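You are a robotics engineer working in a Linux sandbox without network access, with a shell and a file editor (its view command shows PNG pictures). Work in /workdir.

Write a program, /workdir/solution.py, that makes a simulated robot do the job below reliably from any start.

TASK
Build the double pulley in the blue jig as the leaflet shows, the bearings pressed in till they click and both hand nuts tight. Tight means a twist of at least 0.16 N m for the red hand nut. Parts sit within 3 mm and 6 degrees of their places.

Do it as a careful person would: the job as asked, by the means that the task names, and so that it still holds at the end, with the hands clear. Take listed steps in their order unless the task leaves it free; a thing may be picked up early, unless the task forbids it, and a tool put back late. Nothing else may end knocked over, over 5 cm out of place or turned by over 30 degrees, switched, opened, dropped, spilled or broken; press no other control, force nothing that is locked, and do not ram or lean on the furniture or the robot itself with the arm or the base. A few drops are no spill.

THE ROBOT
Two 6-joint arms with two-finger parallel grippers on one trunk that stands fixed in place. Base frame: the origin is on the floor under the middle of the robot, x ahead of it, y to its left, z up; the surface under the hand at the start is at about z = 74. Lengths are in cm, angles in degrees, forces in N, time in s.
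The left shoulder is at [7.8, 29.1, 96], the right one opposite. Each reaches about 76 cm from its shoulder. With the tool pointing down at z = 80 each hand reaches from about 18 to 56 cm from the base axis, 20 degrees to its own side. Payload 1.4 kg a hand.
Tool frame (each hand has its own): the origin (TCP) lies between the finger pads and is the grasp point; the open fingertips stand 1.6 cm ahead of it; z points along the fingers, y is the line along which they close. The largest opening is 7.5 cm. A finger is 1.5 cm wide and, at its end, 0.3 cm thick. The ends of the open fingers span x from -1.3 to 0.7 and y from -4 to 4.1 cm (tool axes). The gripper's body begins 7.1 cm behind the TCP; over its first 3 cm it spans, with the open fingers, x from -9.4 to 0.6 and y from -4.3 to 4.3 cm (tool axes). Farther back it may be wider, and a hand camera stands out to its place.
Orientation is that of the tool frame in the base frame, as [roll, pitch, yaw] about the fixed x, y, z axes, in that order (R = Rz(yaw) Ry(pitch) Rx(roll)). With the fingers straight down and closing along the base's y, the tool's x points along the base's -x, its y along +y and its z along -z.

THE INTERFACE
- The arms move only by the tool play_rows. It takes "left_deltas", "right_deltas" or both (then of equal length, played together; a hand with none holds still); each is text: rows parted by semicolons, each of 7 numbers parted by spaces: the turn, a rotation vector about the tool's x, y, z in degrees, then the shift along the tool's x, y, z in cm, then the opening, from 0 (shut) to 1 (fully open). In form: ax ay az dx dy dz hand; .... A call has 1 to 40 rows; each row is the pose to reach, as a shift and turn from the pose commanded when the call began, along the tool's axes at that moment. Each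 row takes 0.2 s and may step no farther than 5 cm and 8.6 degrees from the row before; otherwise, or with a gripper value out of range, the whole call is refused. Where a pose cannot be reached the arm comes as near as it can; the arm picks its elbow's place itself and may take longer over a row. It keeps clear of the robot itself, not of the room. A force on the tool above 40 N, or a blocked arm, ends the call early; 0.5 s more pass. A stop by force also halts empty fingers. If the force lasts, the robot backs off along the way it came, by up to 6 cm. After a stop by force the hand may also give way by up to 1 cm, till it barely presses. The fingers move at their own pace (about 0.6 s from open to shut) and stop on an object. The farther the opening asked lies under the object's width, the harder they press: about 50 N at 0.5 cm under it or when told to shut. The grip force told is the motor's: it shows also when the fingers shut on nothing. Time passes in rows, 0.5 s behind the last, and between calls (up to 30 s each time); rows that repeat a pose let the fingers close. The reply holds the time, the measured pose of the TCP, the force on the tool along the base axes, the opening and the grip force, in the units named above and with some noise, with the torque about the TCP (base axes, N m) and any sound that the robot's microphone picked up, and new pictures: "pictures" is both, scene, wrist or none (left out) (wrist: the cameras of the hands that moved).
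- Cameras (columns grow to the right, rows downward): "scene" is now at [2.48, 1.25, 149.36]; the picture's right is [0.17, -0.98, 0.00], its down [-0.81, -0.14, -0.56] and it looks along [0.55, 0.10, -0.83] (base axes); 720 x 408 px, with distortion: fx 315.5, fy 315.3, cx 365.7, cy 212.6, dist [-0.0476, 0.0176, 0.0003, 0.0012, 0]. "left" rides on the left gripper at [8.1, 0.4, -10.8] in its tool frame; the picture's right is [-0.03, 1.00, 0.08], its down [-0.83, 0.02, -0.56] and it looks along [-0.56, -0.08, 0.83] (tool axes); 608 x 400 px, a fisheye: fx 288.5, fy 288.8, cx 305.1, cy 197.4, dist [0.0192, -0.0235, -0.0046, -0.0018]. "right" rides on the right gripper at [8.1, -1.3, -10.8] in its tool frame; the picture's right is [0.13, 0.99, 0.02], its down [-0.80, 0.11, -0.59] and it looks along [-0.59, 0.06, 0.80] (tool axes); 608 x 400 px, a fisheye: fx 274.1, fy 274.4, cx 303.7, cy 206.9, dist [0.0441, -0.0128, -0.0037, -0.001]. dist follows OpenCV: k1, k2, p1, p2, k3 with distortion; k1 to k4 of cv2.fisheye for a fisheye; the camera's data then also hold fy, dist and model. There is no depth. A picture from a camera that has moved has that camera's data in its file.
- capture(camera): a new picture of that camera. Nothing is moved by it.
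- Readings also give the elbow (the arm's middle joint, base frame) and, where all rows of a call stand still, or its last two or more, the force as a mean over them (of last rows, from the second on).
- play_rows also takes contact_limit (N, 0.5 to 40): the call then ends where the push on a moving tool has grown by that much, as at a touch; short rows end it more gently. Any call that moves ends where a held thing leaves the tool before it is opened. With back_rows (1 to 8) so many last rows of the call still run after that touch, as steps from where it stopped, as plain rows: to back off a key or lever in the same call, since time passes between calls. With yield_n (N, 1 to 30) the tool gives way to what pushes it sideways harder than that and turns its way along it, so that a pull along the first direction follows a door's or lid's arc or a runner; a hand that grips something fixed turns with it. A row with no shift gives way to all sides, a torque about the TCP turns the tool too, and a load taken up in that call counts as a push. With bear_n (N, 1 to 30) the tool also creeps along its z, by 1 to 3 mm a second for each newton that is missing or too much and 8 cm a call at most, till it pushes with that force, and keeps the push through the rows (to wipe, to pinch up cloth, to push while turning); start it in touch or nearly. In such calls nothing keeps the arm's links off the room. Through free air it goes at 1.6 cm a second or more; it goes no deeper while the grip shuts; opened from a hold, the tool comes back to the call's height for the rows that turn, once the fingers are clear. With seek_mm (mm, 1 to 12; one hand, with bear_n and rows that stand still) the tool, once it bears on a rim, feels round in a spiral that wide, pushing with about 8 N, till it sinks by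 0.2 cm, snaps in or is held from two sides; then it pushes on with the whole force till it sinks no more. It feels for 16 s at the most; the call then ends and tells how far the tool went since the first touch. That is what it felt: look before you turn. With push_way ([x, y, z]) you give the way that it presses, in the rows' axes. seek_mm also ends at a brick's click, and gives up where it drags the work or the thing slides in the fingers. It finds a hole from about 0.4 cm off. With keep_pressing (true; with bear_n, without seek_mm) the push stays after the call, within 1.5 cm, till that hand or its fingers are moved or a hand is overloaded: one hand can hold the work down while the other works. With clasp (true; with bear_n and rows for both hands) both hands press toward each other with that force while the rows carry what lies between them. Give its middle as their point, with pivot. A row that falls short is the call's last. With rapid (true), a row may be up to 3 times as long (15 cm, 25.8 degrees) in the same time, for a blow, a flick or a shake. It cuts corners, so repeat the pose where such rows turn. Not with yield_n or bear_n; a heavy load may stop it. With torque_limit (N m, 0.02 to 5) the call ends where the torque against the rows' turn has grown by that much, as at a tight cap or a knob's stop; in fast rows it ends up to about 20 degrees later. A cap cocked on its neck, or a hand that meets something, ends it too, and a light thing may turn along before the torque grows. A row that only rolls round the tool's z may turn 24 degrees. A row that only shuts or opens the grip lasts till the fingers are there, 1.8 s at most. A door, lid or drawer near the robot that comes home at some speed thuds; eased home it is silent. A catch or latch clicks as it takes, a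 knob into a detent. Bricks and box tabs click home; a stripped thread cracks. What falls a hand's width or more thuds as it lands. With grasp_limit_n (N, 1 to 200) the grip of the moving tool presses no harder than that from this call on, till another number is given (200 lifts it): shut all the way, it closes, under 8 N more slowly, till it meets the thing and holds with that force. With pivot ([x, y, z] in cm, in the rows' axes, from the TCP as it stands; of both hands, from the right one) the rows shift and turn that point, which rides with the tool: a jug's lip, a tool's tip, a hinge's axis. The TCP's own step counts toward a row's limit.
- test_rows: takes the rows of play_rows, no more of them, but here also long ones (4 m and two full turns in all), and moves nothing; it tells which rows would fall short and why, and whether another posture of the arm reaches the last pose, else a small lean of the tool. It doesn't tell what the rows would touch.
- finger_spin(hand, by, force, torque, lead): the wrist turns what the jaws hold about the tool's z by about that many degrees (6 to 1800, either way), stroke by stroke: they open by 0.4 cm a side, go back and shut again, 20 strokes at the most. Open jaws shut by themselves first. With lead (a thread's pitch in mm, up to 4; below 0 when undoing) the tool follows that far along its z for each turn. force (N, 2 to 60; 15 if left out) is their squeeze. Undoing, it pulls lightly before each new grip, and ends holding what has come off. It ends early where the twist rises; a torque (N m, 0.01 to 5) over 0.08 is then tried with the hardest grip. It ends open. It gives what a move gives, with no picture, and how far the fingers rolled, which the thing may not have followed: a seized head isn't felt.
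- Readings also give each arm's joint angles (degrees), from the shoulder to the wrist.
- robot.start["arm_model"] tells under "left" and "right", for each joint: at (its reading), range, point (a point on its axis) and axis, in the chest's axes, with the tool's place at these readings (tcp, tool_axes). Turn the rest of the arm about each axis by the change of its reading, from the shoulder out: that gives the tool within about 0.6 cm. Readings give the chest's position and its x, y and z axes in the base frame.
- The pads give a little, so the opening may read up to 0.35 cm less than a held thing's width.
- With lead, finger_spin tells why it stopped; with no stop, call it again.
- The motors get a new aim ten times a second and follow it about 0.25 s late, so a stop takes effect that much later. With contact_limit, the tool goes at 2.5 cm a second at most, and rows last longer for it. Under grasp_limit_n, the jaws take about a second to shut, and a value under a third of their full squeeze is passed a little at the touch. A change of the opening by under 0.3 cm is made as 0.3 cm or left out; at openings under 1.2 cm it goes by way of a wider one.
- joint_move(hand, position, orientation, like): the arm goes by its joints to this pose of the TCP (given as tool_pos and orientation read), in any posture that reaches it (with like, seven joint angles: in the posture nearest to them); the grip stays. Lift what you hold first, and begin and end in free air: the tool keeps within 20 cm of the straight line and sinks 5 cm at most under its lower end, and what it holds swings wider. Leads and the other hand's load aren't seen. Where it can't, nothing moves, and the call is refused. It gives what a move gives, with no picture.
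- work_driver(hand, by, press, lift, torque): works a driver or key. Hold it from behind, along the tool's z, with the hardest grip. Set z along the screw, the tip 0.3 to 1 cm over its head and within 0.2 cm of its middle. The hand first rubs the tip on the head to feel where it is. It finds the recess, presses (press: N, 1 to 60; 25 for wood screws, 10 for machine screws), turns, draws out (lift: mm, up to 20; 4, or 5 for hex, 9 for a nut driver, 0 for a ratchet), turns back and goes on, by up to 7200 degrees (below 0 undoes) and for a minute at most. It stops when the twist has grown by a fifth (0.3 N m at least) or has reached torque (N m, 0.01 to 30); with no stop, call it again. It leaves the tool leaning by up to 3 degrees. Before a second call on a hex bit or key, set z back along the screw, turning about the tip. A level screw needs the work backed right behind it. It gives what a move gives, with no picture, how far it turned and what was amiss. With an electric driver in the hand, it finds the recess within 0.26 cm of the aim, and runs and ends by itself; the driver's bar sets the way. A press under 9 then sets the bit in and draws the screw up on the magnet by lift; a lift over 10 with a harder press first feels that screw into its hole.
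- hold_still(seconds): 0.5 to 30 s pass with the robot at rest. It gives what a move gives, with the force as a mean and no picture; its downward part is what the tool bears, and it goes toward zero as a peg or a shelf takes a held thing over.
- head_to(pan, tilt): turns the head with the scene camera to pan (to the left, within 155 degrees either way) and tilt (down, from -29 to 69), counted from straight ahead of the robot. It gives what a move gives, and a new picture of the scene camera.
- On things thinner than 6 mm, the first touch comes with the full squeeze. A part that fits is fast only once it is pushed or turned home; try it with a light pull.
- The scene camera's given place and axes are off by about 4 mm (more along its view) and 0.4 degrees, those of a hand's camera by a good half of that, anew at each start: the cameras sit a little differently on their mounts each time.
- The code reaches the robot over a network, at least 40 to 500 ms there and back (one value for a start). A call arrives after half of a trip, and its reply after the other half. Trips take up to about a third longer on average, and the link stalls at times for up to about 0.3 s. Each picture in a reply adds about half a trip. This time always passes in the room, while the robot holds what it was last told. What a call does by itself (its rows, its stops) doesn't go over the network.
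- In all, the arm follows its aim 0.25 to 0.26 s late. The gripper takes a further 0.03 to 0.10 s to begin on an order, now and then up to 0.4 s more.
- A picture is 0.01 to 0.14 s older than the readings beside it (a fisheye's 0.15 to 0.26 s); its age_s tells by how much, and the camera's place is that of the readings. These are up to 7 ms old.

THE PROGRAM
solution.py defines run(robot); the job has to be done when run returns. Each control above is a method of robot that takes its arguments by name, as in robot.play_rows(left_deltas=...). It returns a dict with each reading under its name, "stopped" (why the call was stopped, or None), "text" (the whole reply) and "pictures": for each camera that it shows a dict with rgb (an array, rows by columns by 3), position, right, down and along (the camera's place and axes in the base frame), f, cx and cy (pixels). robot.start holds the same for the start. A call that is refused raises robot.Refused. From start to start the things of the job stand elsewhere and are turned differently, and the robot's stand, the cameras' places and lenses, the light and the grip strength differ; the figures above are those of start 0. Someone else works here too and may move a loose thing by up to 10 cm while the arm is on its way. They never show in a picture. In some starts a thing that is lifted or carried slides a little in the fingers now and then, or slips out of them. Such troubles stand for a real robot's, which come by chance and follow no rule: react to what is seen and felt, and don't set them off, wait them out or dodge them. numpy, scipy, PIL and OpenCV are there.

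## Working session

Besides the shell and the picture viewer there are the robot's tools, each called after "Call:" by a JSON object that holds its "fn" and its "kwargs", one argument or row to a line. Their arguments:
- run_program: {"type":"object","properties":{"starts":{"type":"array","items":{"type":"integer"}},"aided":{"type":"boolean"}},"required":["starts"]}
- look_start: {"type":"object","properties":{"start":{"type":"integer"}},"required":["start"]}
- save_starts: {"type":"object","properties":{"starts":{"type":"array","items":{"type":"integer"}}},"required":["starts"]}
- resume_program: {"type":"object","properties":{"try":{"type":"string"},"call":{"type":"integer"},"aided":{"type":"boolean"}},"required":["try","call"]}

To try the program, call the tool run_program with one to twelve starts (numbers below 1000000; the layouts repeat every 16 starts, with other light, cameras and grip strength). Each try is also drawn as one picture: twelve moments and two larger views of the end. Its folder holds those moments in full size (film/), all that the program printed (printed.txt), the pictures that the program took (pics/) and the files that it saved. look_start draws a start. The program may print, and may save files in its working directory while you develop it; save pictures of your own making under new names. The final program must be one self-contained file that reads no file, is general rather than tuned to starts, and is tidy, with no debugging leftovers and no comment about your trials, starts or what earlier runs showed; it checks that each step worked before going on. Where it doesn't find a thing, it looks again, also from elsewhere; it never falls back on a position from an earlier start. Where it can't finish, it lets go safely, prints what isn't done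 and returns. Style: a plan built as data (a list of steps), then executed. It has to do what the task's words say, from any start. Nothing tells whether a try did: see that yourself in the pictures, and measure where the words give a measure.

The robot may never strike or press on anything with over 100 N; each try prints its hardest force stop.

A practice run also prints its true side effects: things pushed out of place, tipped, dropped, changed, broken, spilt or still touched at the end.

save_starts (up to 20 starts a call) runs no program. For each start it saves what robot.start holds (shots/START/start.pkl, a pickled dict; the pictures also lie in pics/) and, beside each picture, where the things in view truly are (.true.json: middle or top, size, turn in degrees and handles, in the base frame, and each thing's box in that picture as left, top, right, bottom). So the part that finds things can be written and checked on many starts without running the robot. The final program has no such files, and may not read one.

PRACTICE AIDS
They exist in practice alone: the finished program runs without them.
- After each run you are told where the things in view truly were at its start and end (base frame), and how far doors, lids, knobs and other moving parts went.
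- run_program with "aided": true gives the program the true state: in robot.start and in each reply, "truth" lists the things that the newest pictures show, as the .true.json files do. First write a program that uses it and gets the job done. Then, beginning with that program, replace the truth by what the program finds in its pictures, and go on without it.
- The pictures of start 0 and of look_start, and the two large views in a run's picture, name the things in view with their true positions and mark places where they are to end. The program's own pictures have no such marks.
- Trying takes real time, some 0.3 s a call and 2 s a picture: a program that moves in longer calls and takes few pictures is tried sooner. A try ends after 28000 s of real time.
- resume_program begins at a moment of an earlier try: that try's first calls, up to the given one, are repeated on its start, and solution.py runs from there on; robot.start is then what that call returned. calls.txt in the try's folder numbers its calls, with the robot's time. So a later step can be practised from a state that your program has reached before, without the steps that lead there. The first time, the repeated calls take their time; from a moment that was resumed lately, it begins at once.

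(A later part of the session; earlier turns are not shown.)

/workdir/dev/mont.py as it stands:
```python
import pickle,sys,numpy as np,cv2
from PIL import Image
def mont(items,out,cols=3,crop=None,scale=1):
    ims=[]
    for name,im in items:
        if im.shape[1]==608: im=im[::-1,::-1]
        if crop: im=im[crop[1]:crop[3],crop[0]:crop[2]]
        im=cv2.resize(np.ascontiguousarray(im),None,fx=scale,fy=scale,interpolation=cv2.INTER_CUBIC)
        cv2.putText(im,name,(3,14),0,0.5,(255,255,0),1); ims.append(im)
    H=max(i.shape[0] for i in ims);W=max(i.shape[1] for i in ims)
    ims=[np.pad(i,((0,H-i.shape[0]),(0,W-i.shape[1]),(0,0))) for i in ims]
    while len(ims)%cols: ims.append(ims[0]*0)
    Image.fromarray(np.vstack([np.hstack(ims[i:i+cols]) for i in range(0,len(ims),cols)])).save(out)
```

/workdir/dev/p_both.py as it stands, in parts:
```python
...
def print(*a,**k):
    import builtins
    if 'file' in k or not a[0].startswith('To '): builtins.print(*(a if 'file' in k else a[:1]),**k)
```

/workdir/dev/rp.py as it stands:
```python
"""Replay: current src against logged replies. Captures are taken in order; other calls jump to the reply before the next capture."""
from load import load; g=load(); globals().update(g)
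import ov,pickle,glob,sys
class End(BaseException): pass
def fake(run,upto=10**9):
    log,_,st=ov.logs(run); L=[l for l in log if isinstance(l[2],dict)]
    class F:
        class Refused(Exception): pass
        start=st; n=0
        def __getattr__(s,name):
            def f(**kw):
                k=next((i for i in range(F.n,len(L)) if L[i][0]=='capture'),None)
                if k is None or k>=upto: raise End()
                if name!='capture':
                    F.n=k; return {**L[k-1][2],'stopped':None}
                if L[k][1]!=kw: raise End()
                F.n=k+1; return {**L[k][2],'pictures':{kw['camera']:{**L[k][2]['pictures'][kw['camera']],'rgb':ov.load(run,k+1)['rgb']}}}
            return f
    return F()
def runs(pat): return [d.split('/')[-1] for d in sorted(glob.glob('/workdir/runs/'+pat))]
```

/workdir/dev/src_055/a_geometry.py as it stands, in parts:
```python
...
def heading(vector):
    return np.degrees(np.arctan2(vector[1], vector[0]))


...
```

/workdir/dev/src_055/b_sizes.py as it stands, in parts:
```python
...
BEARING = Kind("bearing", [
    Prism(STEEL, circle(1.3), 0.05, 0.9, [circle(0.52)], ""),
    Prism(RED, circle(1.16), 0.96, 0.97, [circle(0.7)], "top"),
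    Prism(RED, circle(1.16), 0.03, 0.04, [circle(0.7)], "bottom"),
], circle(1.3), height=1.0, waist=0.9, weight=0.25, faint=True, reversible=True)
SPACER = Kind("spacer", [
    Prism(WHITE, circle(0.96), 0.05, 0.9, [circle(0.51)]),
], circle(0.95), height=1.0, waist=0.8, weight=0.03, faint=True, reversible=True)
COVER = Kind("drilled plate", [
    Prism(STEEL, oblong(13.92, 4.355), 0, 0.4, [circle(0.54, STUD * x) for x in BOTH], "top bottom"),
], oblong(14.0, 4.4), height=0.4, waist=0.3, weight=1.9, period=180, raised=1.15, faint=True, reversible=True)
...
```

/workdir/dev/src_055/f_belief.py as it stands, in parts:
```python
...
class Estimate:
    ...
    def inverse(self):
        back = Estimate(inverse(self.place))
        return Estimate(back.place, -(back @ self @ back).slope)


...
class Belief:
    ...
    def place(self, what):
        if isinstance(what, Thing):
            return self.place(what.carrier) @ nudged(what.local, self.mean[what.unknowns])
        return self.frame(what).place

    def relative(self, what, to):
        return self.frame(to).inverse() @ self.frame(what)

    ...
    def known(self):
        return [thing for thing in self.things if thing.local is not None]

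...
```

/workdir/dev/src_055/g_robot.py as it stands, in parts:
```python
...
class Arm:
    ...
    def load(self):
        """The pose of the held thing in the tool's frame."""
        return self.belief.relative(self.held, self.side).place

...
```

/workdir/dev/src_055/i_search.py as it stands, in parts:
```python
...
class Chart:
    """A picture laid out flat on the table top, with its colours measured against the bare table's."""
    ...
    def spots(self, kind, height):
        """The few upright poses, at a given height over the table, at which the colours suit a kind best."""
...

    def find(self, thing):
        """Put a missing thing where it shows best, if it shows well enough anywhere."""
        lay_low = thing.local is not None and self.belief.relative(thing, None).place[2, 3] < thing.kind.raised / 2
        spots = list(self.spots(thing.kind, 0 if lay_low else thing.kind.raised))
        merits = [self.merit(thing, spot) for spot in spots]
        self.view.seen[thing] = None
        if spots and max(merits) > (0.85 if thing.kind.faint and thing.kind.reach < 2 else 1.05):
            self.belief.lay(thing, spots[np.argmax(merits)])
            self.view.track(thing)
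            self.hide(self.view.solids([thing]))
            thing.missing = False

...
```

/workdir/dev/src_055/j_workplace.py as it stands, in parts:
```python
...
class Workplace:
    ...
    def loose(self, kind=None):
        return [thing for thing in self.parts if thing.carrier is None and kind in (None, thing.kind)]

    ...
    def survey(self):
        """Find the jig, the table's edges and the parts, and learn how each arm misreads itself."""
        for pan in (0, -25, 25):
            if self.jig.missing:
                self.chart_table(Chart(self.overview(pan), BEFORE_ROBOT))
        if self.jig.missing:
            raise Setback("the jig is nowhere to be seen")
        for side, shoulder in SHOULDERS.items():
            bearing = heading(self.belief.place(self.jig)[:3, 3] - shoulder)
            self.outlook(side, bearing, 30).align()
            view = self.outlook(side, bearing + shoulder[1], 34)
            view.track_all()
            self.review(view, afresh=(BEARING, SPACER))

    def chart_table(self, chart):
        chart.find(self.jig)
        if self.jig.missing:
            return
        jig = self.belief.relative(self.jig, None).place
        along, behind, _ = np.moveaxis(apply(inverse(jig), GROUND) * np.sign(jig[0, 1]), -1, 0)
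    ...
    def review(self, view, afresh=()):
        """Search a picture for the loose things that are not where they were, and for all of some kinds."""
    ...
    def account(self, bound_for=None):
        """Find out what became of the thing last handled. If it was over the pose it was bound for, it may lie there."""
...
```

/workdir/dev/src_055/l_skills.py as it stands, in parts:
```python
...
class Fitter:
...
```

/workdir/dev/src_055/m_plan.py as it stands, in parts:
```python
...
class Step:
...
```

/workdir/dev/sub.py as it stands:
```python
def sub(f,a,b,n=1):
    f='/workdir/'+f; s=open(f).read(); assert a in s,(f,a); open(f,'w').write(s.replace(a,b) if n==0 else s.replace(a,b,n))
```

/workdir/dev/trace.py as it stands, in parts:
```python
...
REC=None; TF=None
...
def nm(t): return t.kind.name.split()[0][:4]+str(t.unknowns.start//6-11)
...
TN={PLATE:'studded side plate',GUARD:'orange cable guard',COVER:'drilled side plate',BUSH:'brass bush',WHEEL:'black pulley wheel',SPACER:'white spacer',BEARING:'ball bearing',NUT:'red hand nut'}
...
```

```bash
cd /workdir && cat > dev/p_survey.py <<'E'

_bp=build_plan
def build_plan(): return _bp()[:1]
E
dev/build.sh dev/p_survey.py; cat dev/sv.py dev/load.py dev/ov.py; cat src/b_sizes.py src/b_shapes.py | head -190
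```

```text
2334 solution.py
from load import load; import sys,pickle,copy,glob,time; g=load(); exec(open('/workdir/dev/xbase.py').read().split('class Rec')[0],g); globals().update(g)
from mont import mont
STARTS=[0,1,2,3,4,5,7,8,9,10,12,13]
def logof(s): return pickle.load(open(f'/workdir/runs/024_start{s}/log.pkl','rb'))
def bodyat(r):
    class R: start=r
    body=Body(R)
    for s,a in body.arms.items(): body.belief.read(s,a.angles)
    return body
KN={v:k for k,v in TN.items()}
def truths(s):
    out=[]
    for c,kw,r in logof(s):
        for t in r.get('truth',[]):
            if t['name'] in KN and not any(np.linalg.norm(np.subtract(t['centre'],u['centre']))<.5 for k,u in out): out.append((KN[t['name']],t))
    return out
import os; os.environ["OMP_NUM_THREADS"]=os.environ["OPENBLAS_NUM_THREADS"]="1"
import glob,sys,pickle,json
sys.path.insert(0,'/workdir/dev')
def load(pat='[a-z]'):
    g={'__name__':'__main__'}
    for f in sorted(glob.glob(f'/workdir/src/{pat}_*.py')): exec(compile(open(f).read(),f,'exec'),g)
    g['np'].set_printoptions(precision=2,suppress=True,linewidth=190)
    return {k:v for k,v in g.items() if k!="__name__"}
"""ov.py run kind|all call... : crops around a thing with the believed edges"""
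import sys,pickle,json,glob,numpy as np,cv2
from PIL import Image
sys.path.insert(0,'/workdir')
import solution as S
K={k.name:k for k in [S.JIG,*S.PARTS]}
import functools
@functools.cache
def logs(run): return pickle.load(open(f'/workdir/runs/{run}/log.pkl','rb'))
@functools.cache
def files(run):
    fs=sorted(glob.glob(f'/workdir/runs/{run}/pics/*.png'),key=lambda f:int(f.split('/')[-1].split('_')[0]))[3:]
    return dict(zip([i+1 for i,l in enumerate(l for l in logs(run)[0] if isinstance(l[2],dict)) for _ in l[2]['pictures']],fs))
def load(run,n):
    f=files(run)[n]; d=json.load(open(f[:-4]+'.json')); d['rgb']=np.array(Image.open(f))[...,:3]; return d
def crop(run,views,n,kind,size=400,half=None,draw=True):
    d=load(run,n); P=S.Picture(d); cam,things,hand=views[n] if n in views else (None,[],None)
    sel=[t for t in things if kind in t[0] and t[1][2,3]>0]
    if sel:
        t=min(sel,key=lambda t:np.linalg.norm(t[1][:3,3]*hand[2]-S.apply(hand[0],S.PINCH)) if hand else 0); c=P.project(S.apply(t[1],[0,0,K[t[0]].height/2]))
        h=half or max(45,1.5*K[t[0]].reach*P.focal[0]/np.linalg.norm(t[1][:3,3]))
    else: c=np.array(d['rgb'].shape[1::-1])/2; h=half or 220
    s=size/2/h; M=np.array([[s,0,size/2-s*c[0]],[0,s,size/2-s*c[1]]])
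    im=cv2.warpAffine(d['rgb'],M,(size,size),flags=cv2.INTER_CUBIC)
    for t in things if draw else []:
        others=[(K[o[0]].prisms,o[1]) for o in things if o is not t]+(S.gripper_solids(*hand) if hand else [])
        O=S.Outline(P,K[t[0]].prisms,t[1],others)
        if O.count:
            for p in O.pixels[::2]@M[:,:2].T+M[:,2]: cv2.circle(im,tuple(np.int32(p*16)),16,(0,255,0),-1,cv2.LINE_AA,4)
    if d['rgb'].shape[1]==608: im=np.ascontiguousarray(im[::-1,::-1])
    cv2.putText(im,f'{run[-7:]} {n}',(3,14),0,0.5,(255,255,0),1); return im
def grid(ims,cols=3,out='/workdir/dev/v0.png'):
    cols=min(cols,len(ims))
    while len(ims)%cols: ims.append(ims[0]*0)
    Image.fromarray(np.vstack([np.hstack(ims[i:i+cols]) for i in range(0,len(ims),cols)])).save(out)
if __name__=='__main__':
    run,kind=sys.argv[1:3]; _,views,_=pickle.load(open(f'/workdir/runs/{run}/log.pkl','rb'))
    grid([crop(run,views,int(n.strip('-')),kind,draw=not n.endswith('-')) for n in sys.argv[3:]])
@dataclass(eq=False)
class Kind:
    """A kind of part at its nominal size."""
    name: str
    prisms: list
    outline: np.ndarray
    height: float
    waist: float  # the height of the middle of what shows of it
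    weight: float
    period: int = 0  # the turn after which it looks the same again; 0 if it is round
    raised: float = 0.0  # how high above the table it waits
    faint: bool = False  # its edges are often washed out
    reversible: bool = False  # it is the same upside down

    @property
    def reach(self):
        return np.linalg.norm(self.outline, axis=1).max()

    @property
    def middle(self):
        return self.height / 2 * Z

    @property
    def rims(self):
        """Points on its outer edges."""
        rims = [[*point, level] for prism in self.prisms for level in (prism.low, prism.high)
                for point in (prism.starts + prism.ends)[1:len(prism.loops[0]):1 + int(3 / prism.radius)] / 2]
        return np.array(rims)


STUD, PIN = 4.6, 1.3
FLOOR, PLATE_TOP, STUD_TOP = 1.93, 0.4, 6.45
BOTH = (1, -1)

JIG = Kind("jig", [
    Prism(BLUE, oblong(23.0, 9.95, 0.3), 0.05, 1.83, shows="top sides"),
    Prism(BLUE, oblong(15.14, 5.54), 1.83, 2.44, [oblong(14.36, 4.76)]),
    *[Prism(STEEL, circle(0.62, 10.2 * x, 3.7 * y), 1.83, 2.07, shows="top") for x in BOTH for y in BOTH],
    *[Prism(STEEL, circle(0.4, 10.2 * x, 3.7 * y), 1.83, 2.23, shows="") for x in BOTH for y in BOTH],
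], oblong(23.0, 10.0), height=2.45, waist=1.0, weight=0.0, period=180)
PLATE = Kind("studded plate", [
    Prism(STEEL, oblong(13.96, 4.36, 0.69), 0, 0.33, shows="top"),
    *[Prism(STEEL, circle(0.453, STUD * x), PLATE_TOP, 5.08, shows="bottom sides") for x in BOTH],
    *[Prism(STEEL, circle(0.48, STUD * x), 5.08, 6.36, shows="bottom sides") for x in BOTH],
    *[Prism(STEEL, circle(0.4, STUD * x), 6.36, STUD_TOP, shows="top") for x in BOTH],
    *[Prism(STEEL, circle(0.272, 0, PIN * y), PLATE_TOP, 2.05) for y in BOTH],
], oblong(14.0, 4.4), height=STUD_TOP, waist=0.3, weight=2.7, period=180)
GUARD = Kind("guard", [
    Prism(ORANGE, oblong(1.394, 4.18, 0.08), 0.04, 4.13, [circle(0.35, 0, PIN * y) for y in BOTH]),
], oblong(1.4, 4.2), height=4.15, waist=2.1, weight=0.25, period=180, reversible=True)
BUSH = Kind("bush", [
    Prism(BRASS, circle(1.28), 0, 0.67, [circle(0.5)]),
    Prism(BRASS, circle(0.83), 0.67, 2.085, [circle(0.5)], "top sides"),
], circle(1.3), height=2.15, waist=0.9, weight=0.35)
WHEEL = Kind("wheel", [
    Prism(BLACK, circle(3.5), 0.065, 0.085, [circle(0.95)], "top"),
    Prism(BLACK, circle(2.8), 0.1, 2.05, [circle(1.37)], ""),
    Prism(BLACK, circle(3.5), 1.91, 2.06, [circle(1.37)], "top"),
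], circle(3.5), height=2.2, waist=1.1, weight=0.7)
BEARING = Kind("bearing", [
    Prism(STEEL, circle(1.3), 0.05, 0.9, [circle(0.52)], ""),
    Prism(RED, circle(1.16), 0.96, 0.97, [circle(0.7)], "top"),
    Prism(RED, circle(1.16), 0.03, 0.04, [circle(0.7)], "bottom"),
], circle(1.3), height=1.0, waist=0.9, weight=0.25, faint=True, reversible=True)
SPACER = Kind("spacer", [
    Prism(WHITE, circle(0.96), 0.05, 0.9, [circle(0.51)]),
], circle(0.95), height=1.0, waist=0.8, weight=0.03, faint=True, reversible=True)
COVER = Kind("drilled plate", [
    Prism(STEEL, oblong(13.92, 4.355), 0, 0.4, [circle(0.54, STUD * x) for x in BOTH], "top bottom"),
], oblong(14.0, 4.4), height=0.4, waist=0.3, weight=1.9, period=180, raised=1.15, faint=True, reversible=True)
NUT = Kind("hand nut", [
    Prism(RED, circle(1.1), 0.03, 1.12, [circle(0.525)], "bottom sides"),
    Prism(RED, star(1.752, 0.291, 0.026), 1.12, 2.23, [circle(0.525)]),
], circle(2.07), height=2.4, waist=1.7, weight=0.15, period=72)

# A finger in the tool's axes: seen from the front (outward from its pad, z) and its pad (x, z).
FINGER_FRONT = np.array([[0.0, 1.62], [0.1, -1.0], [0.35, -6.0], [2.5, -6.0], [2.5, -5.0], [0.8, -1.0], [0.3, 1.62]])
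FINGER_PAD = np.array([[0.65, 1.62], [0.65, -6.0], [-9.4, -6.0], [-9.4, -4.6], [-6.0, -3.7], [-3.5, -2.0],
                       [-2.0, -0.6], [-0.5, 1.62]])


# --------------------------------------------------------------------------------------
# Shapes. Every thing is a stack of upright prisms, with its origin under its middle.
# --------------------------------------------------------------------------------------

TABLE, BLUE, STEEL, ORANGE, BRASS, BLACK, RED, WHITE = range(8)


def circle(radius, x=0.0, y=0.0):
    angles = np.linspace(0, 2 * np.pi, 32 if radius < 2.4 else 64, endpoint=False)
    return np.c_[x + radius * np.cos(angles), y + radius * np.sin(angles)]


def oblong(length, width, corner=0.02):
    arcs = []
    for quarter, signs in enumerate([(1, 1), (-1, 1), (-1, -1), (1, -1)]):
        angles = (quarter + np.linspace(0, 1, 4)) * np.pi / 2
        centre = np.multiply(signs, [length / 2 - corner, width / 2 - corner])
        arcs.append(centre + corner * np.c_[np.cos(angles), np.sin(angles)])
    return np.vstack(arcs)


def star(radius, wave, ripple):
    angles = np.linspace(0, 2 * np.pi, 60, endpoint=False)
    radii = radius + wave * np.cos(5 * angles) + ripple * np.cos(10 * angles)
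    return np.c_[radii * np.cos(angles), radii * np.sin(angles)]


class Prism:
    """An outline with holes, drawn up from low to high. Of its edges, those named in
    `shows` (top, bottom, sides) can be found in pictures."""

    def __init__(self, material, outline, low, high, holes=(), shows="top bottom sides"):
        self.material, self.low, self.high, self.shows = material, low, high, shows
        self.loops = [outline] + [hole[::-1] for hole in holes]
        self.starts = np.vstack(self.loops)
        self.ends = np.vstack([np.roll(loop, -1, axis=0) for loop in self.loops])
        self.centre = np.r_[outline.mean(axis=0), (low + high) / 2]
        self.radius = np.hypot(np.linalg.norm(outline - self.centre[:2], axis=1).max(), (high - low) / 2)

    def cast(self, eye, rays):
        """For unit rays from an eye: the distance to the prism, and the normal there."""
        distance, normal = np.full(len(rays), np.inf), np.zeros((len(rays), 3))
        offset = self.centre - eye
        near = np.flatnonzero(offset @ offset - (rays @ offset) ** 2 < self.radius ** 2)
        if not len(near):
            return distance, normal
        dx, dy, dz = rays[near].T[:, :, None]
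        a, b = self.starts - eye[:2], self.ends - eye[:2]
        side_a, side_b = dx * a[:, 1] - dy * a[:, 0], dx * b[:, 1] - dy * b[:, 0]
        with np.errstate(divide="ignore", invalid="ignore"):
            slab = (np.array([self.low, self.high]) - eye[2]) / dz
            crossing = (a[:, 0] * b[:, 1] - a[:, 1] * b[:, 0]) / (side_b - side_a)
        enter, leave = np.maximum(slab.min(axis=1), 0), slab.max(axis=1)
        crosses = ((side_a > 0) != (side_b > 0)) & (crossing > enter[:, None])
        crossing = np.where(crosses, crossing, np.inf)
        on_cap = crosses.sum(axis=1) % 2 == 1
        first = np.where(on_cap, enter, crossing.min(axis=1))
        distance[near] = np.where(first < leave, first, np.inf)
        wall = unit((b - a)[crossing.argmin(axis=1)])
        normal[near] = np.where(on_cap[:, None], Z, np.c_[wall[:, 1], -wall[:, 0], np.zeros(len(near))])
        return distance, normal

    def edges(self, eye, spacing):
        """Points on the edges and on the outline seen from an eye, as rows of place and tangent."""
        rows = [np.zeros((0, 6))]
        for loop in self.loops:
            sides = np.roll(loop, -1, axis=0) - loop
            lengths = np.linalg.norm(sides, axis=1)
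            run = np.r_[0, np.cumsum(lengths)]
            count = max(8, int(run[-1] / spacing))
            along = (np.arange(count) + 0.5) * run[-1] / count
            side = np.searchsorted(run, along) - 1
            tangents = unit(sides[side])
            points = loop[side] + tangents * (along - run[side])[:, None]
            for name, level in (("top", self.high), ("bottom", self.low)):
                if name in self.shows:
                    rows.append(np.c_[points, np.full(count, level), tangents, np.zeros(count)])
            count = int((self.high - self.low) / spacing)
            if "sides" in self.shows and count:
                facing = sides[:, 0] * (loop[:, 1] - eye[1]) > sides[:, 1] * (loop[:, 0] - eye[0])
                levels = self.low + (np.arange(count) + 0.5) * (self.high - self.low) / count
                for corner in loop[facing != np.roll(facing, 1)]:
                    rows.append(np.c_[np.tile(corner, (count, 1)), levels, np.tile(Z, (count, 1))])
        return np.vstack(rows)
```

Call:
{"fn": "run_program", "kwargs": {
  "starts": [246],
  "aided": true
}}

```text
start 246: the program ran to its end; ended at 45 s after 14 calls; force stops 0; side effects: none; picture: runs/056_start246/film.png
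truly, at the start (base frame, cm): studded side plate middle [54.4, 37.3, 76.4], turned -11.0 degrees; orange cable guard middle [33.5, 27.4, 75.3], turned -29.0 degrees; drilled side plate middle [51.9, -21.8, 74.6], turned -65.0 degrees; brass bush middle [46.6, 24.7, 74.3], turned -55.0 degrees; black pulley wheel middle [37.9, 35.9, 74.3], turned -4.0 degrees; white spacer middle [45.1, 19.1, 73.7], turned 48.0 degrees; brass bush middle [31.6, 13.5, 74.3], turned 45.0 degrees; black pulley wheel middle [39.2, -21.2, 74.3], turned 107.0 degrees; white spacer middle [36.7, -9.8, 73.7], turned -110.0 degrees; ball bearing middle [53.0, 8.3, 73.7], turned -149.0 degrees; red hand nut middle [32.4, -31.2, 74.4], turned -173.0 degrees; ball bearing middle [30.9, 8.6, 73.7], turned -105.0 degrees; red hand nut middle [33.0, 0.2, 74.4], turned 67.0 degrees; plate rest middle [52.2, -22.2, 73.8], turned -92.0 degrees
truly, at the end (base frame, cm): studded side plate middle [54.4, 37.3, 76.4], turned -11.0 degrees; orange cable guard middle [33.5, 27.4, 75.3], turned -29.0 degrees; drilled side plate middle [51.9, -21.8, 74.6], turned -65.0 degrees; brass bush middle [46.6, 24.7, 74.3], turned -55.0 degrees; black pulley wheel middle [37.9, 35.9, 74.3], turned -4.0 degrees; white spacer middle [45.1, 19.1, 73.7], turned 48.0 degrees; brass bush middle [31.6, 13.5, 74.3], turned 45.0 degrees; black pulley wheel middle [39.2, -21.2, 74.3], turned 107.0 degrees; white spacer middle [36.7, -9.8, 73.7], turned -110.0 degrees; ball bearing middle [53.0, 8.3, 73.7], turned -149.0 degrees; red hand nut middle [32.4, -31.2, 74.4], turned -173.0 degrees; ball bearing middle [30.9, 8.6, 73.7], turned -105.0 degrees; red hand nut middle [33.0, 0.2, 74.4], turned 67.0 degrees; plate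 rest middle [52.2, -22.2, 73.8], turned -92.0 degrees; yellow weight plate middle [31.6, 85.9, 76.9], turned 1.0 degrees; leaflet middle [72.0, 3.9, 86.0], turned -99.0 degrees
The pulley is built.
```

```bash
cd /workdir && head -40 runs/056_start246/trace.txt; cd dev; cat > t14.py <<'E'
from rp import *
import rp
run=sys.argv[1]
om=Chart.merit
def merit(c,t,s):
    m=om(c,t,s); q=c.view.seen[t]
    if t.kind in (COVER,BEARING): print('  ',c.view.camera,t.kind.name,s[:3,3],round(heading(s[:3,0])),f'{m:.2f}',q and (round(q.quality,2),q.count,round(q.surprise,1)))
    return m
Chart.merit=merit
orv=Workplace.review
def rv(w,v,**k):
    t=w.loose(COVER)[0]; q=v.seen.get(t); print('review',v.camera,t.missing,q and (q.quality,q.count,q.surprise), t.local is not None and w.belief.place(t)[:3,3]); orv(w,v,**k)
Workplace.review=rv
f=Fitter(fake(run))
try: f.survey()
except End: print('end')
from mont import mont
mont([(str(n),ov.load(run,n)['rgb']) for n in (5,9,14)],'v0.png',cols=2)
E
python3 t14.py 056_start246
```

```text
0 STEP find the jig and the parts cpu 0 scale 0.960
9   found bush9 [46.05 24.57 73.70]
9   found bear6 [30.41 8.42 73.70]
9   found bear11 [52.51 8.19 73.70]
9   found spac7 [44.51 18.94 73.70]
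9   found spac12 [36.38 -9.91 73.71]
14   found bear6 [30.42 8.45 73.63]
14   found spac7 [36.33 -9.90 73.62]
14   found spac12 [44.55 18.93 73.62]
14   missing ['bear11']
   scene drilled plate [51.53 -22.31 1.15] 110 1.32 (0.75, 98, 2.1)
   scene drilled plate [79.48 -16.92 1.15] 170 0.52 (0.57, 64, 1.6)
   scene drilled plate [74.58 -15.94 1.15] 170 0.55 (0.58, 67, 1.2)
   scene drilled plate [50.06 -18.63 1.15] 110 1.04 (0.44, 99, 1.7)
   scene bearing [30.41 7.90 0.00] 0 0.81 (0.08, 19, 0.9)
   scene bearing [50.42 -26.18 0.00] 0 0.54 None
   scene bearing [52.39 7.90 0.00] 0 0.27 (0.47, 18, 1.5)
   scene bearing [53.38 -18.28 0.00] 0 0.68 None
   scene bearing [30.41 7.90 0.00] 0 0.81 (0.08, 19, 0.9)
   scene bearing [50.42 -26.18 0.00] 0 0.54 None
   scene bearing [52.39 7.90 0.00] 0 0.27 (0.47, 18, 1.5)
   scene bearing [53.38 -18.28 0.00] 0 0.68 None
review left False (0.5101562549043758, 103, 0.73233691033195) [51.54 -21.91 74.84]
   left bearing [30.47 8.40 0.00] 0 1.23 (0.79, 40, 1.2)
   left bearing [52.55 8.16 0.00] 0 0.89 (0.55, 33, 2.8)
   left bearing [52.80 -17.57 0.00] 0 0.77 (0.34, 16, 1.5)
   left bearing [50.37 -26.06 0.00] 0 0.59 None
   left bearing [52.55 8.16 0.00] 0 0.89 (0.54, 33, 2.8)
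   left bearing [52.80 -17.57 0.00] 0 0.77 (0.33, 16, 1.5)
   left bearing [50.37 -26.06 0.00] 0 0.59 None
review right False (0.7121114433947094, 201, 0.9340102599530644) [51.46 -21.83 74.77]
   right bearing [30.44 8.44 0.00] 0 1.10 (0.6, 32, 2.8)
   right bearing [52.51 8.19 0.00] 0 0.78 (0.46, 27, 1.7)
   right bearing [50.33 -26.01 0.00] 0 0.47 (0.09, 27, 0.8)
   right bearing [53.48 -18.01 0.00] 0 0.60 (0.12, 18, 1.5)
   right bearing [52.51 8.19 0.00] 0 0.78 (0.46, 27, 1.7)
   right bearing [50.33 -26.01 0.00] 0 0.47 (0.09, 28, 1.0)
   right bearing [53.48 -18.01 0.00] 0 0.59 (0.13, 18, 1.5)
   right bearing [36.26 -10.00 0.00] 0 0.41 (0.0, 41, 0.3)
```

View /workdir/dev/v0.png

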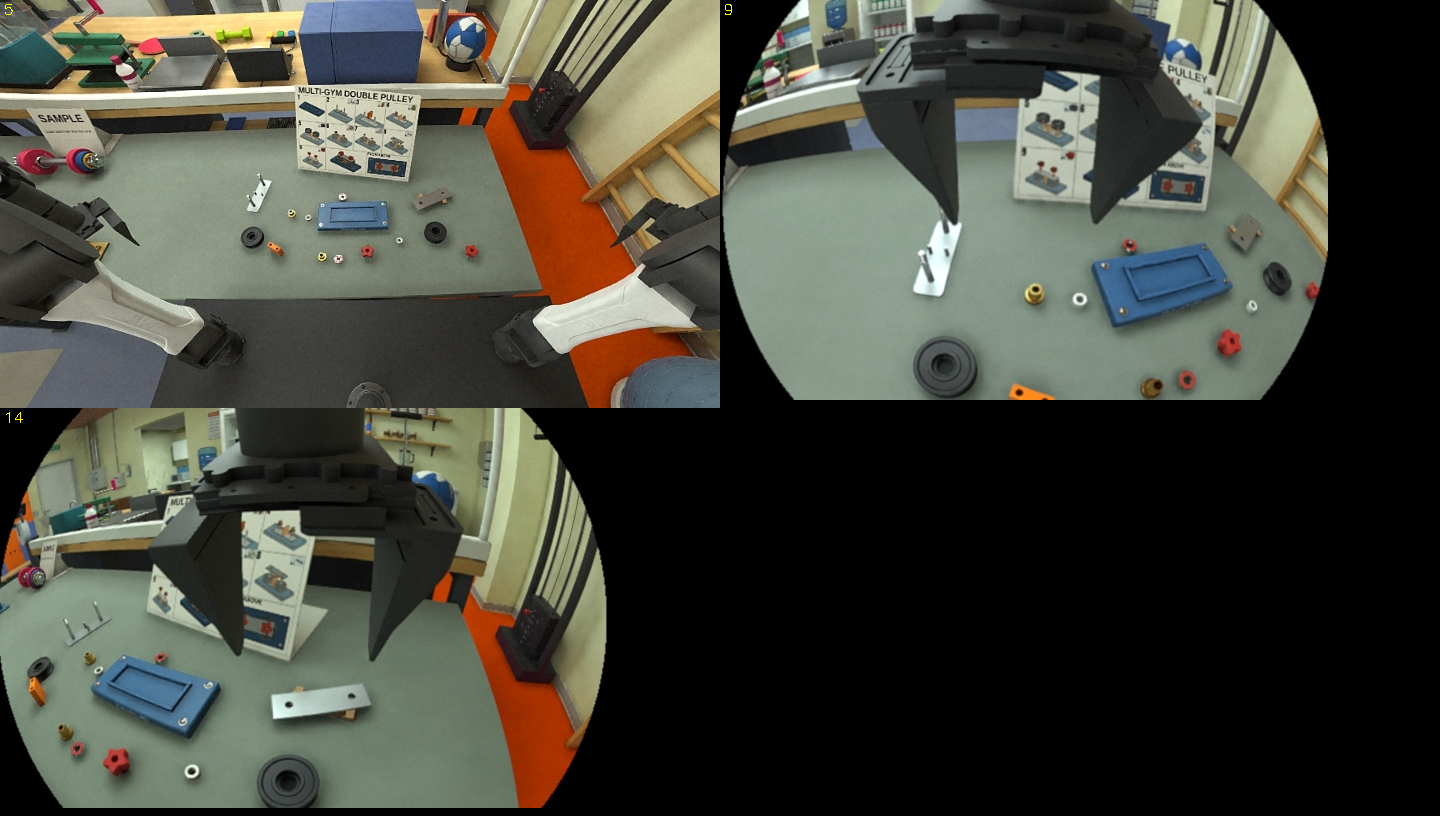

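```bash
cd /workdir && for r in runs/03[4-8]_* runs/040_* runs/047_*; do [ -f $r/trace.txt ] || continue; m=$(awk '/STEP bring/{exit} /missing/{l=$0} /^1[0-9] .*missing/{k=$0} END{print k}' $r/trace.txt); f=$(awk '/STEP bring/{on=1} on&&/found/{printf "%s | ",$0}' $r/trace.txt | cut -c1-200); [ -n "$m$f" ] && echo "$(basename $r): $m :: $f"; done; sed -n '/def viewpoints/,/^    def [a-z]*[^s](/p' src/k_planner.py | head -40; grep -n "rest" src/k_planner.py
```

```text
034_start16: 14   missing ['bear11'] :: 85   found dril3 [50.16 -12.13 74.40] | 137   found bush9 [38.60 0.47 73.62] | 151   found bush9 [40.06 -6.46 73.61] | 211   found whee5 [59.16 45.67 73.84] | 358   found spac7 [40.19 32.08 73.90] | 3
034_start22:  :: 30   found stud1 [53.17 36.59 73.57] | 146   found whee5 [27.35 36.55 74.37] | 208   found whee5 [32.52 18.75 74.55] | 264   found whee10 [38.39 -21.26 74.62] | 
034_start24:  :: 45   found spac12 [42.11 -2.78 74.01] | 131   found stud1 [49.21 27.50 74.06] | 131   found bear11 [45.58 16.01 74.06] | 269   found hand8 [28.87 0.93 74.03] | 383   found whee10 [37.76 -10.76 74.04] 
034_start25: 14   missing ['spac12'] :: 17   found spac12 [61.36 12.28 74.16] | 98   found guar2 [37.02 -7.17 73.93] | 183   found bush9 [61.82 -12.14 74.00] | 450   found spac12 [61.93 12.36 74.06] | 452   found spac7 [62.08 12.08 74.06] |
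035_start17: 14   missing ['bear11'] :: 127   found stud1 [36.85 43.85 73.50] | 127   found bear11 [37.88 14.58 73.50] | 229   found guar2 [41.75 1.84 73.52] | 
035_start25: 14   missing ['bear11', 'spac12'] :: 26   found spac12 [61.44 12.29 74.02] | 82   found stud1 [47.65 38.06 73.98] | 607   found spac7 [35.79 -7.19 74.31] | 
036_start19:  :: 362   found spac7 [37.12 -5.44 75.05] | 400   found spac12 [41.39 6.66 75.05] | 
036_start20:  :: 48   found dril3 [44.00 -59.02 75.49] | 70   found stud1 [52.30 -11.20 74.53] | 476   found dril3 [48.91 -13.01 75.21] | 490   found dril3 [48.88 -13.02 75.21] | 504   found dril3 [48.89 -13.00 75.21]
036_start22:  :: 344   found spac7 [33.99 6.44 73.33] | 385   found hand8 [27.46 2.84 73.33] | 439   found dril3 [34.52 5.10 73.83] | 502   found hand8 [56.65 16.95 73.30] | 544   found hand8 [34.16 0.69 73.46] | 
036_start25: 14   missing ['bear11', 'spac12'] :: 17   found spac12 [61.46 12.36 73.98] | 306   found spac7 [39.57 8.04 74.05] | 349   found spac12 [60.36 4.05 74.11] | 375   found spac12 [60.39 4.08 74.08] | 390   found spac12 [60.43 4.16 74.07] | 4
037_start18: 14   missing ['spac12'] :: 16   found dril3 [58.18 -21.85 73.69] | 131   found guar2 [42.85 -20.59 73.51] | 131   found dril3 [59.10 -20.84 73.51] | 264   found dril3 [58.98 -23.14 73.52] | 269   found whee5 [39.60 10.14 73.53]
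037_start19:  :: 87   found stud1 [39.98 -48.93 74.79] | 190   found guar2 [36.99 -7.06 74.93] | 302   found bush4 [37.67 -8.79 74.99] | 
037_start21:  :: 143   found guar2 [39.13 7.31 75.15] | 209   found guar2 [39.23 7.36 75.24] | 241   found guar2 [39.46 6.99 75.28] | 341   found guar2 [40.03 6.33 75.28] | 435   found bush4 [38.68 -1.07 75.30] | 
037_start23: 14   missing ['spac12'] :: 64   found stud1 [33.90 42.37 73.47] | 165   found bush4 [61.50 10.01 73.38] | 199   found bush4 [40.16 16.36 73.40] | 400   found bear6 [38.34 0.60 73.42] | 508   found spac7 [50.90 18.84 73.45] | 60
038_start200: 14   missing ['bear6', 'bear11', 'spac12'] :: 69   found bear11 [35.28 28.95 73.88] | 340   found spac7 [29.84 41.92 74.05] | 495   found hand8 [38.75 0.33 73.99] | 574   found hand8 [39.56 1.57 73.99] | 643   found hand8 [39.12 1.80 73.96] | 
038_start201: 14   missing ['bear11'] :: 115   found bush4 [40.94 34.23 73.87] | 385   found dril3 [52.52 -16.85 75.21] | 
038_start203: 14   missing ['bush9'] :: 16   found bush9 [62.90 0.37 73.46] | 
038_start205: 14   missing ['spac12'] :: 328   found spac12 [49.00 33.51 73.36] | 402   found dril3 [39.88 6.90 74.05] | 
038_start207: 14   missing ['spac12'] :: 
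038_start208: 14   missing ['bear11'] :: 407   found hand8 [38.23 0.55 73.98] | 
038_start209: 14   missing ['bear11'] :: 238   found bear11 [37.95 15.15 73.55] | 
038_start210:  :: 91   found bush4 [45.48 -24.97 73.63] | 
040_start214: 14   missing ['bear11'] :: 
040_start215:  :: 63   found bear11 [62.13 32.05 73.36] | 
040_start216:  :: 198   found whee5 [36.56 12.09 73.61] | 309   found whee5 [41.68 -11.61 73.62] | 415   found whee5 [36.54 11.97 73.60] | 487   found whee10 [43.43 24.48 73.58] | 561   found whee10 [41.30 -11.62 73.66
040_start217: 14   missing ['bear11'] :: 17   found bear11 [60.69 6.86 74.05] | 
040_start218:  :: 131   found bush9 [48.41 -35.25 73.55] | 
040_start219:  :: 156   found whee5 [58.19 31.07 73.95] | 
040_start220: 14   missing ['bear11'] :: 95   found bush4 [52.03 -27.40 73.91] | 
040_start221:  :: 209   found bear6 [46.63 -25.10 73.24] | 
047_start224: 14   missing ['spac7', 'bear11'] :: 
047_start225: 14   missing ['bear11'] :: 92   found bear11 [38.98 14.56 73.59] | 203   found whee10 [44.44 -17.14 73.56] | 
047_start226:  :: 398   found dril3 [38.20 -23.50 74.10] | 
047_start227:  :: 248   found bear6 [36.46 32.80 74.51] | 
047_start228:  :: 367   found hand13 [50.08 -14.54 74.70] | 
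047_start229:  :: 114   found guar2 [39.90 -8.43 75.02] | 281   found whee5 [39.97 -8.33 75.20] | 
047_start231: 14   missing ['bear11'] :: 101   found bush9 [51.56 22.88 73.58] | 
047_start232: 14   missing ['bear11', 'spac12'] :: 
047_start233: 14   missing ['bear11'] :: 
047_start235:  :: 82   found bush4 [36.43 -11.01 73.68] | 132   found bush9 [62.70 -0.66 73.67] | 159   found bush9 [62.39 -3.72 73.65] | 194   found bush9 [62.53 -3.67 73.67] | 229   found bush9 [63.54 -3.52 73.64] | 
    def viewpoints(self, point, kind):
        """An arm, and tool poses from which its camera sees a thing at a point from near by and from different sides."""
        yaws, stances = np.arange(0, 360, 15), [(20, 0, 4), (20, 0, 8), (30, 7, 5), (35, 14, 7)]
        tools = np.array([[pose(point, turn(Z, yaw)) @ pose([-back, 0, kind.reach + up], tool_axes(0, pitch))
                           for pitch, back, up in stances] for yaw in yaws])
        radii = {side: np.linalg.norm((point - shoulder)[:2]) for side, shoulder in SHOULDERS.items()}
        side, chosen = min((side for side in radii if radii[side] > 22), key=radii.get), []
        sight_lines = np.linspace(point, tools[..., :3, :3] @ CAMERA + tools[..., :3, 3], 20)[1 + int(kind.reach):]
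        hidden = np.min([block.distance(sight_lines) for block in self.blocks], axis=(0, 1)) < -0.2
        costs = self.costs(side, tools, FULL_OPENING, lift=2.5) + 1.5 * np.arange(len(stances)) + 25 * hidden
        while len(chosen) < 3 and costs.min() < UNFIT:
            best = np.unravel_index(costs.argmin(), costs.shape)
            chosen.append(tools[best])
            costs += 20 * ramp(np.abs(wrapped(yaws - yaws[best[0]])), 60, 0)[:, None]
        return side, chosen

    def sweep(self, place, grip, span):
108:        if workplace.rest is not None:
109:            self.blocks.append(Block(self.belief.place(None) @ workplace.rest @ pose(-0.9 * Z), np.array([5.5, 4, 0.4]), 3))
220:    def resting(self, arm):
```

```bash
cd /workdir && cat > /tmp/ed.py <<'E'
import sys; sys.path.insert(0,'/workdir/dev')
from sub import sub
sub('src/i_search.py','''    def find(self, thing):
''','''    def by_the_rest(self, spot):
        """Whether a spot is where the rest, whose wood is as reddish as a bearing, looks out from under the drilled plate."""
        covers = [self.belief.relative(thing, None).place for thing in self.belief.known() if thing.kind is COVER]
        return any((np.abs(inverse(cover) @ spot)[:3, 3] < [7, 4.2, 2]).all() for cover in covers)

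    def find(self, thing):
''')
sub('src/i_search.py','''        spots = list(self.spots(thing.kind, 0 if lay_low else thing.kind.raised))
''','''        spots = [spot for spot in self.spots(thing.kind, 0 if lay_low else thing.kind.raised)
                 if not (thing.kind is BEARING and self.by_the_rest(spot))]
''')
sub('src/j_workplace.py','''            self.review(view, afresh=(BEARING, SPACER))

    def chart_table''','''            self.review(view, afresh=(BEARING, SPACER))
        for thing in self.parts:
            if thing.missing:
                self.handled = thing
                self.account()

    def chart_table''')
E
python3 /tmp/ed.py; grep -n "def known" -A4 src/f_belief.py; cat > dev/p_survey.py <<'E'

_bp=build_plan
def _check(f):
    tr=[]
    for r in [REC.start]+[l[2] for l in REC.log if isinstance(l[2],dict)]: tr+=r.get('truth',[])
    b=f.belief; out=[]
    for t in f.workplace.parts:
        if t.local is None: out.append(nm(t)+' NONE'); continue
        c=b.place(t)[:2,3]; d=min([np.linalg.norm(c-u['centre'][:2]) for u in tr if u['name']==TN[t.kind]])
        if d>1.5 or t.missing: out.append(f'{nm(t)} {d:.1f} {t.missing}')
    print(out)
def build_plan(): return _bp()[:1]+[Step('check',_check)]
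E
dev/build.sh dev/p_survey.py
```

```text
193:    def known(self):
194-        return [thing for thing in self.things if thing.local is not None]
195-
196-    def put(self, thing, carrier, local):
197-        self.derive(thing.unknowns, local.slope)
2353 solution.py
```

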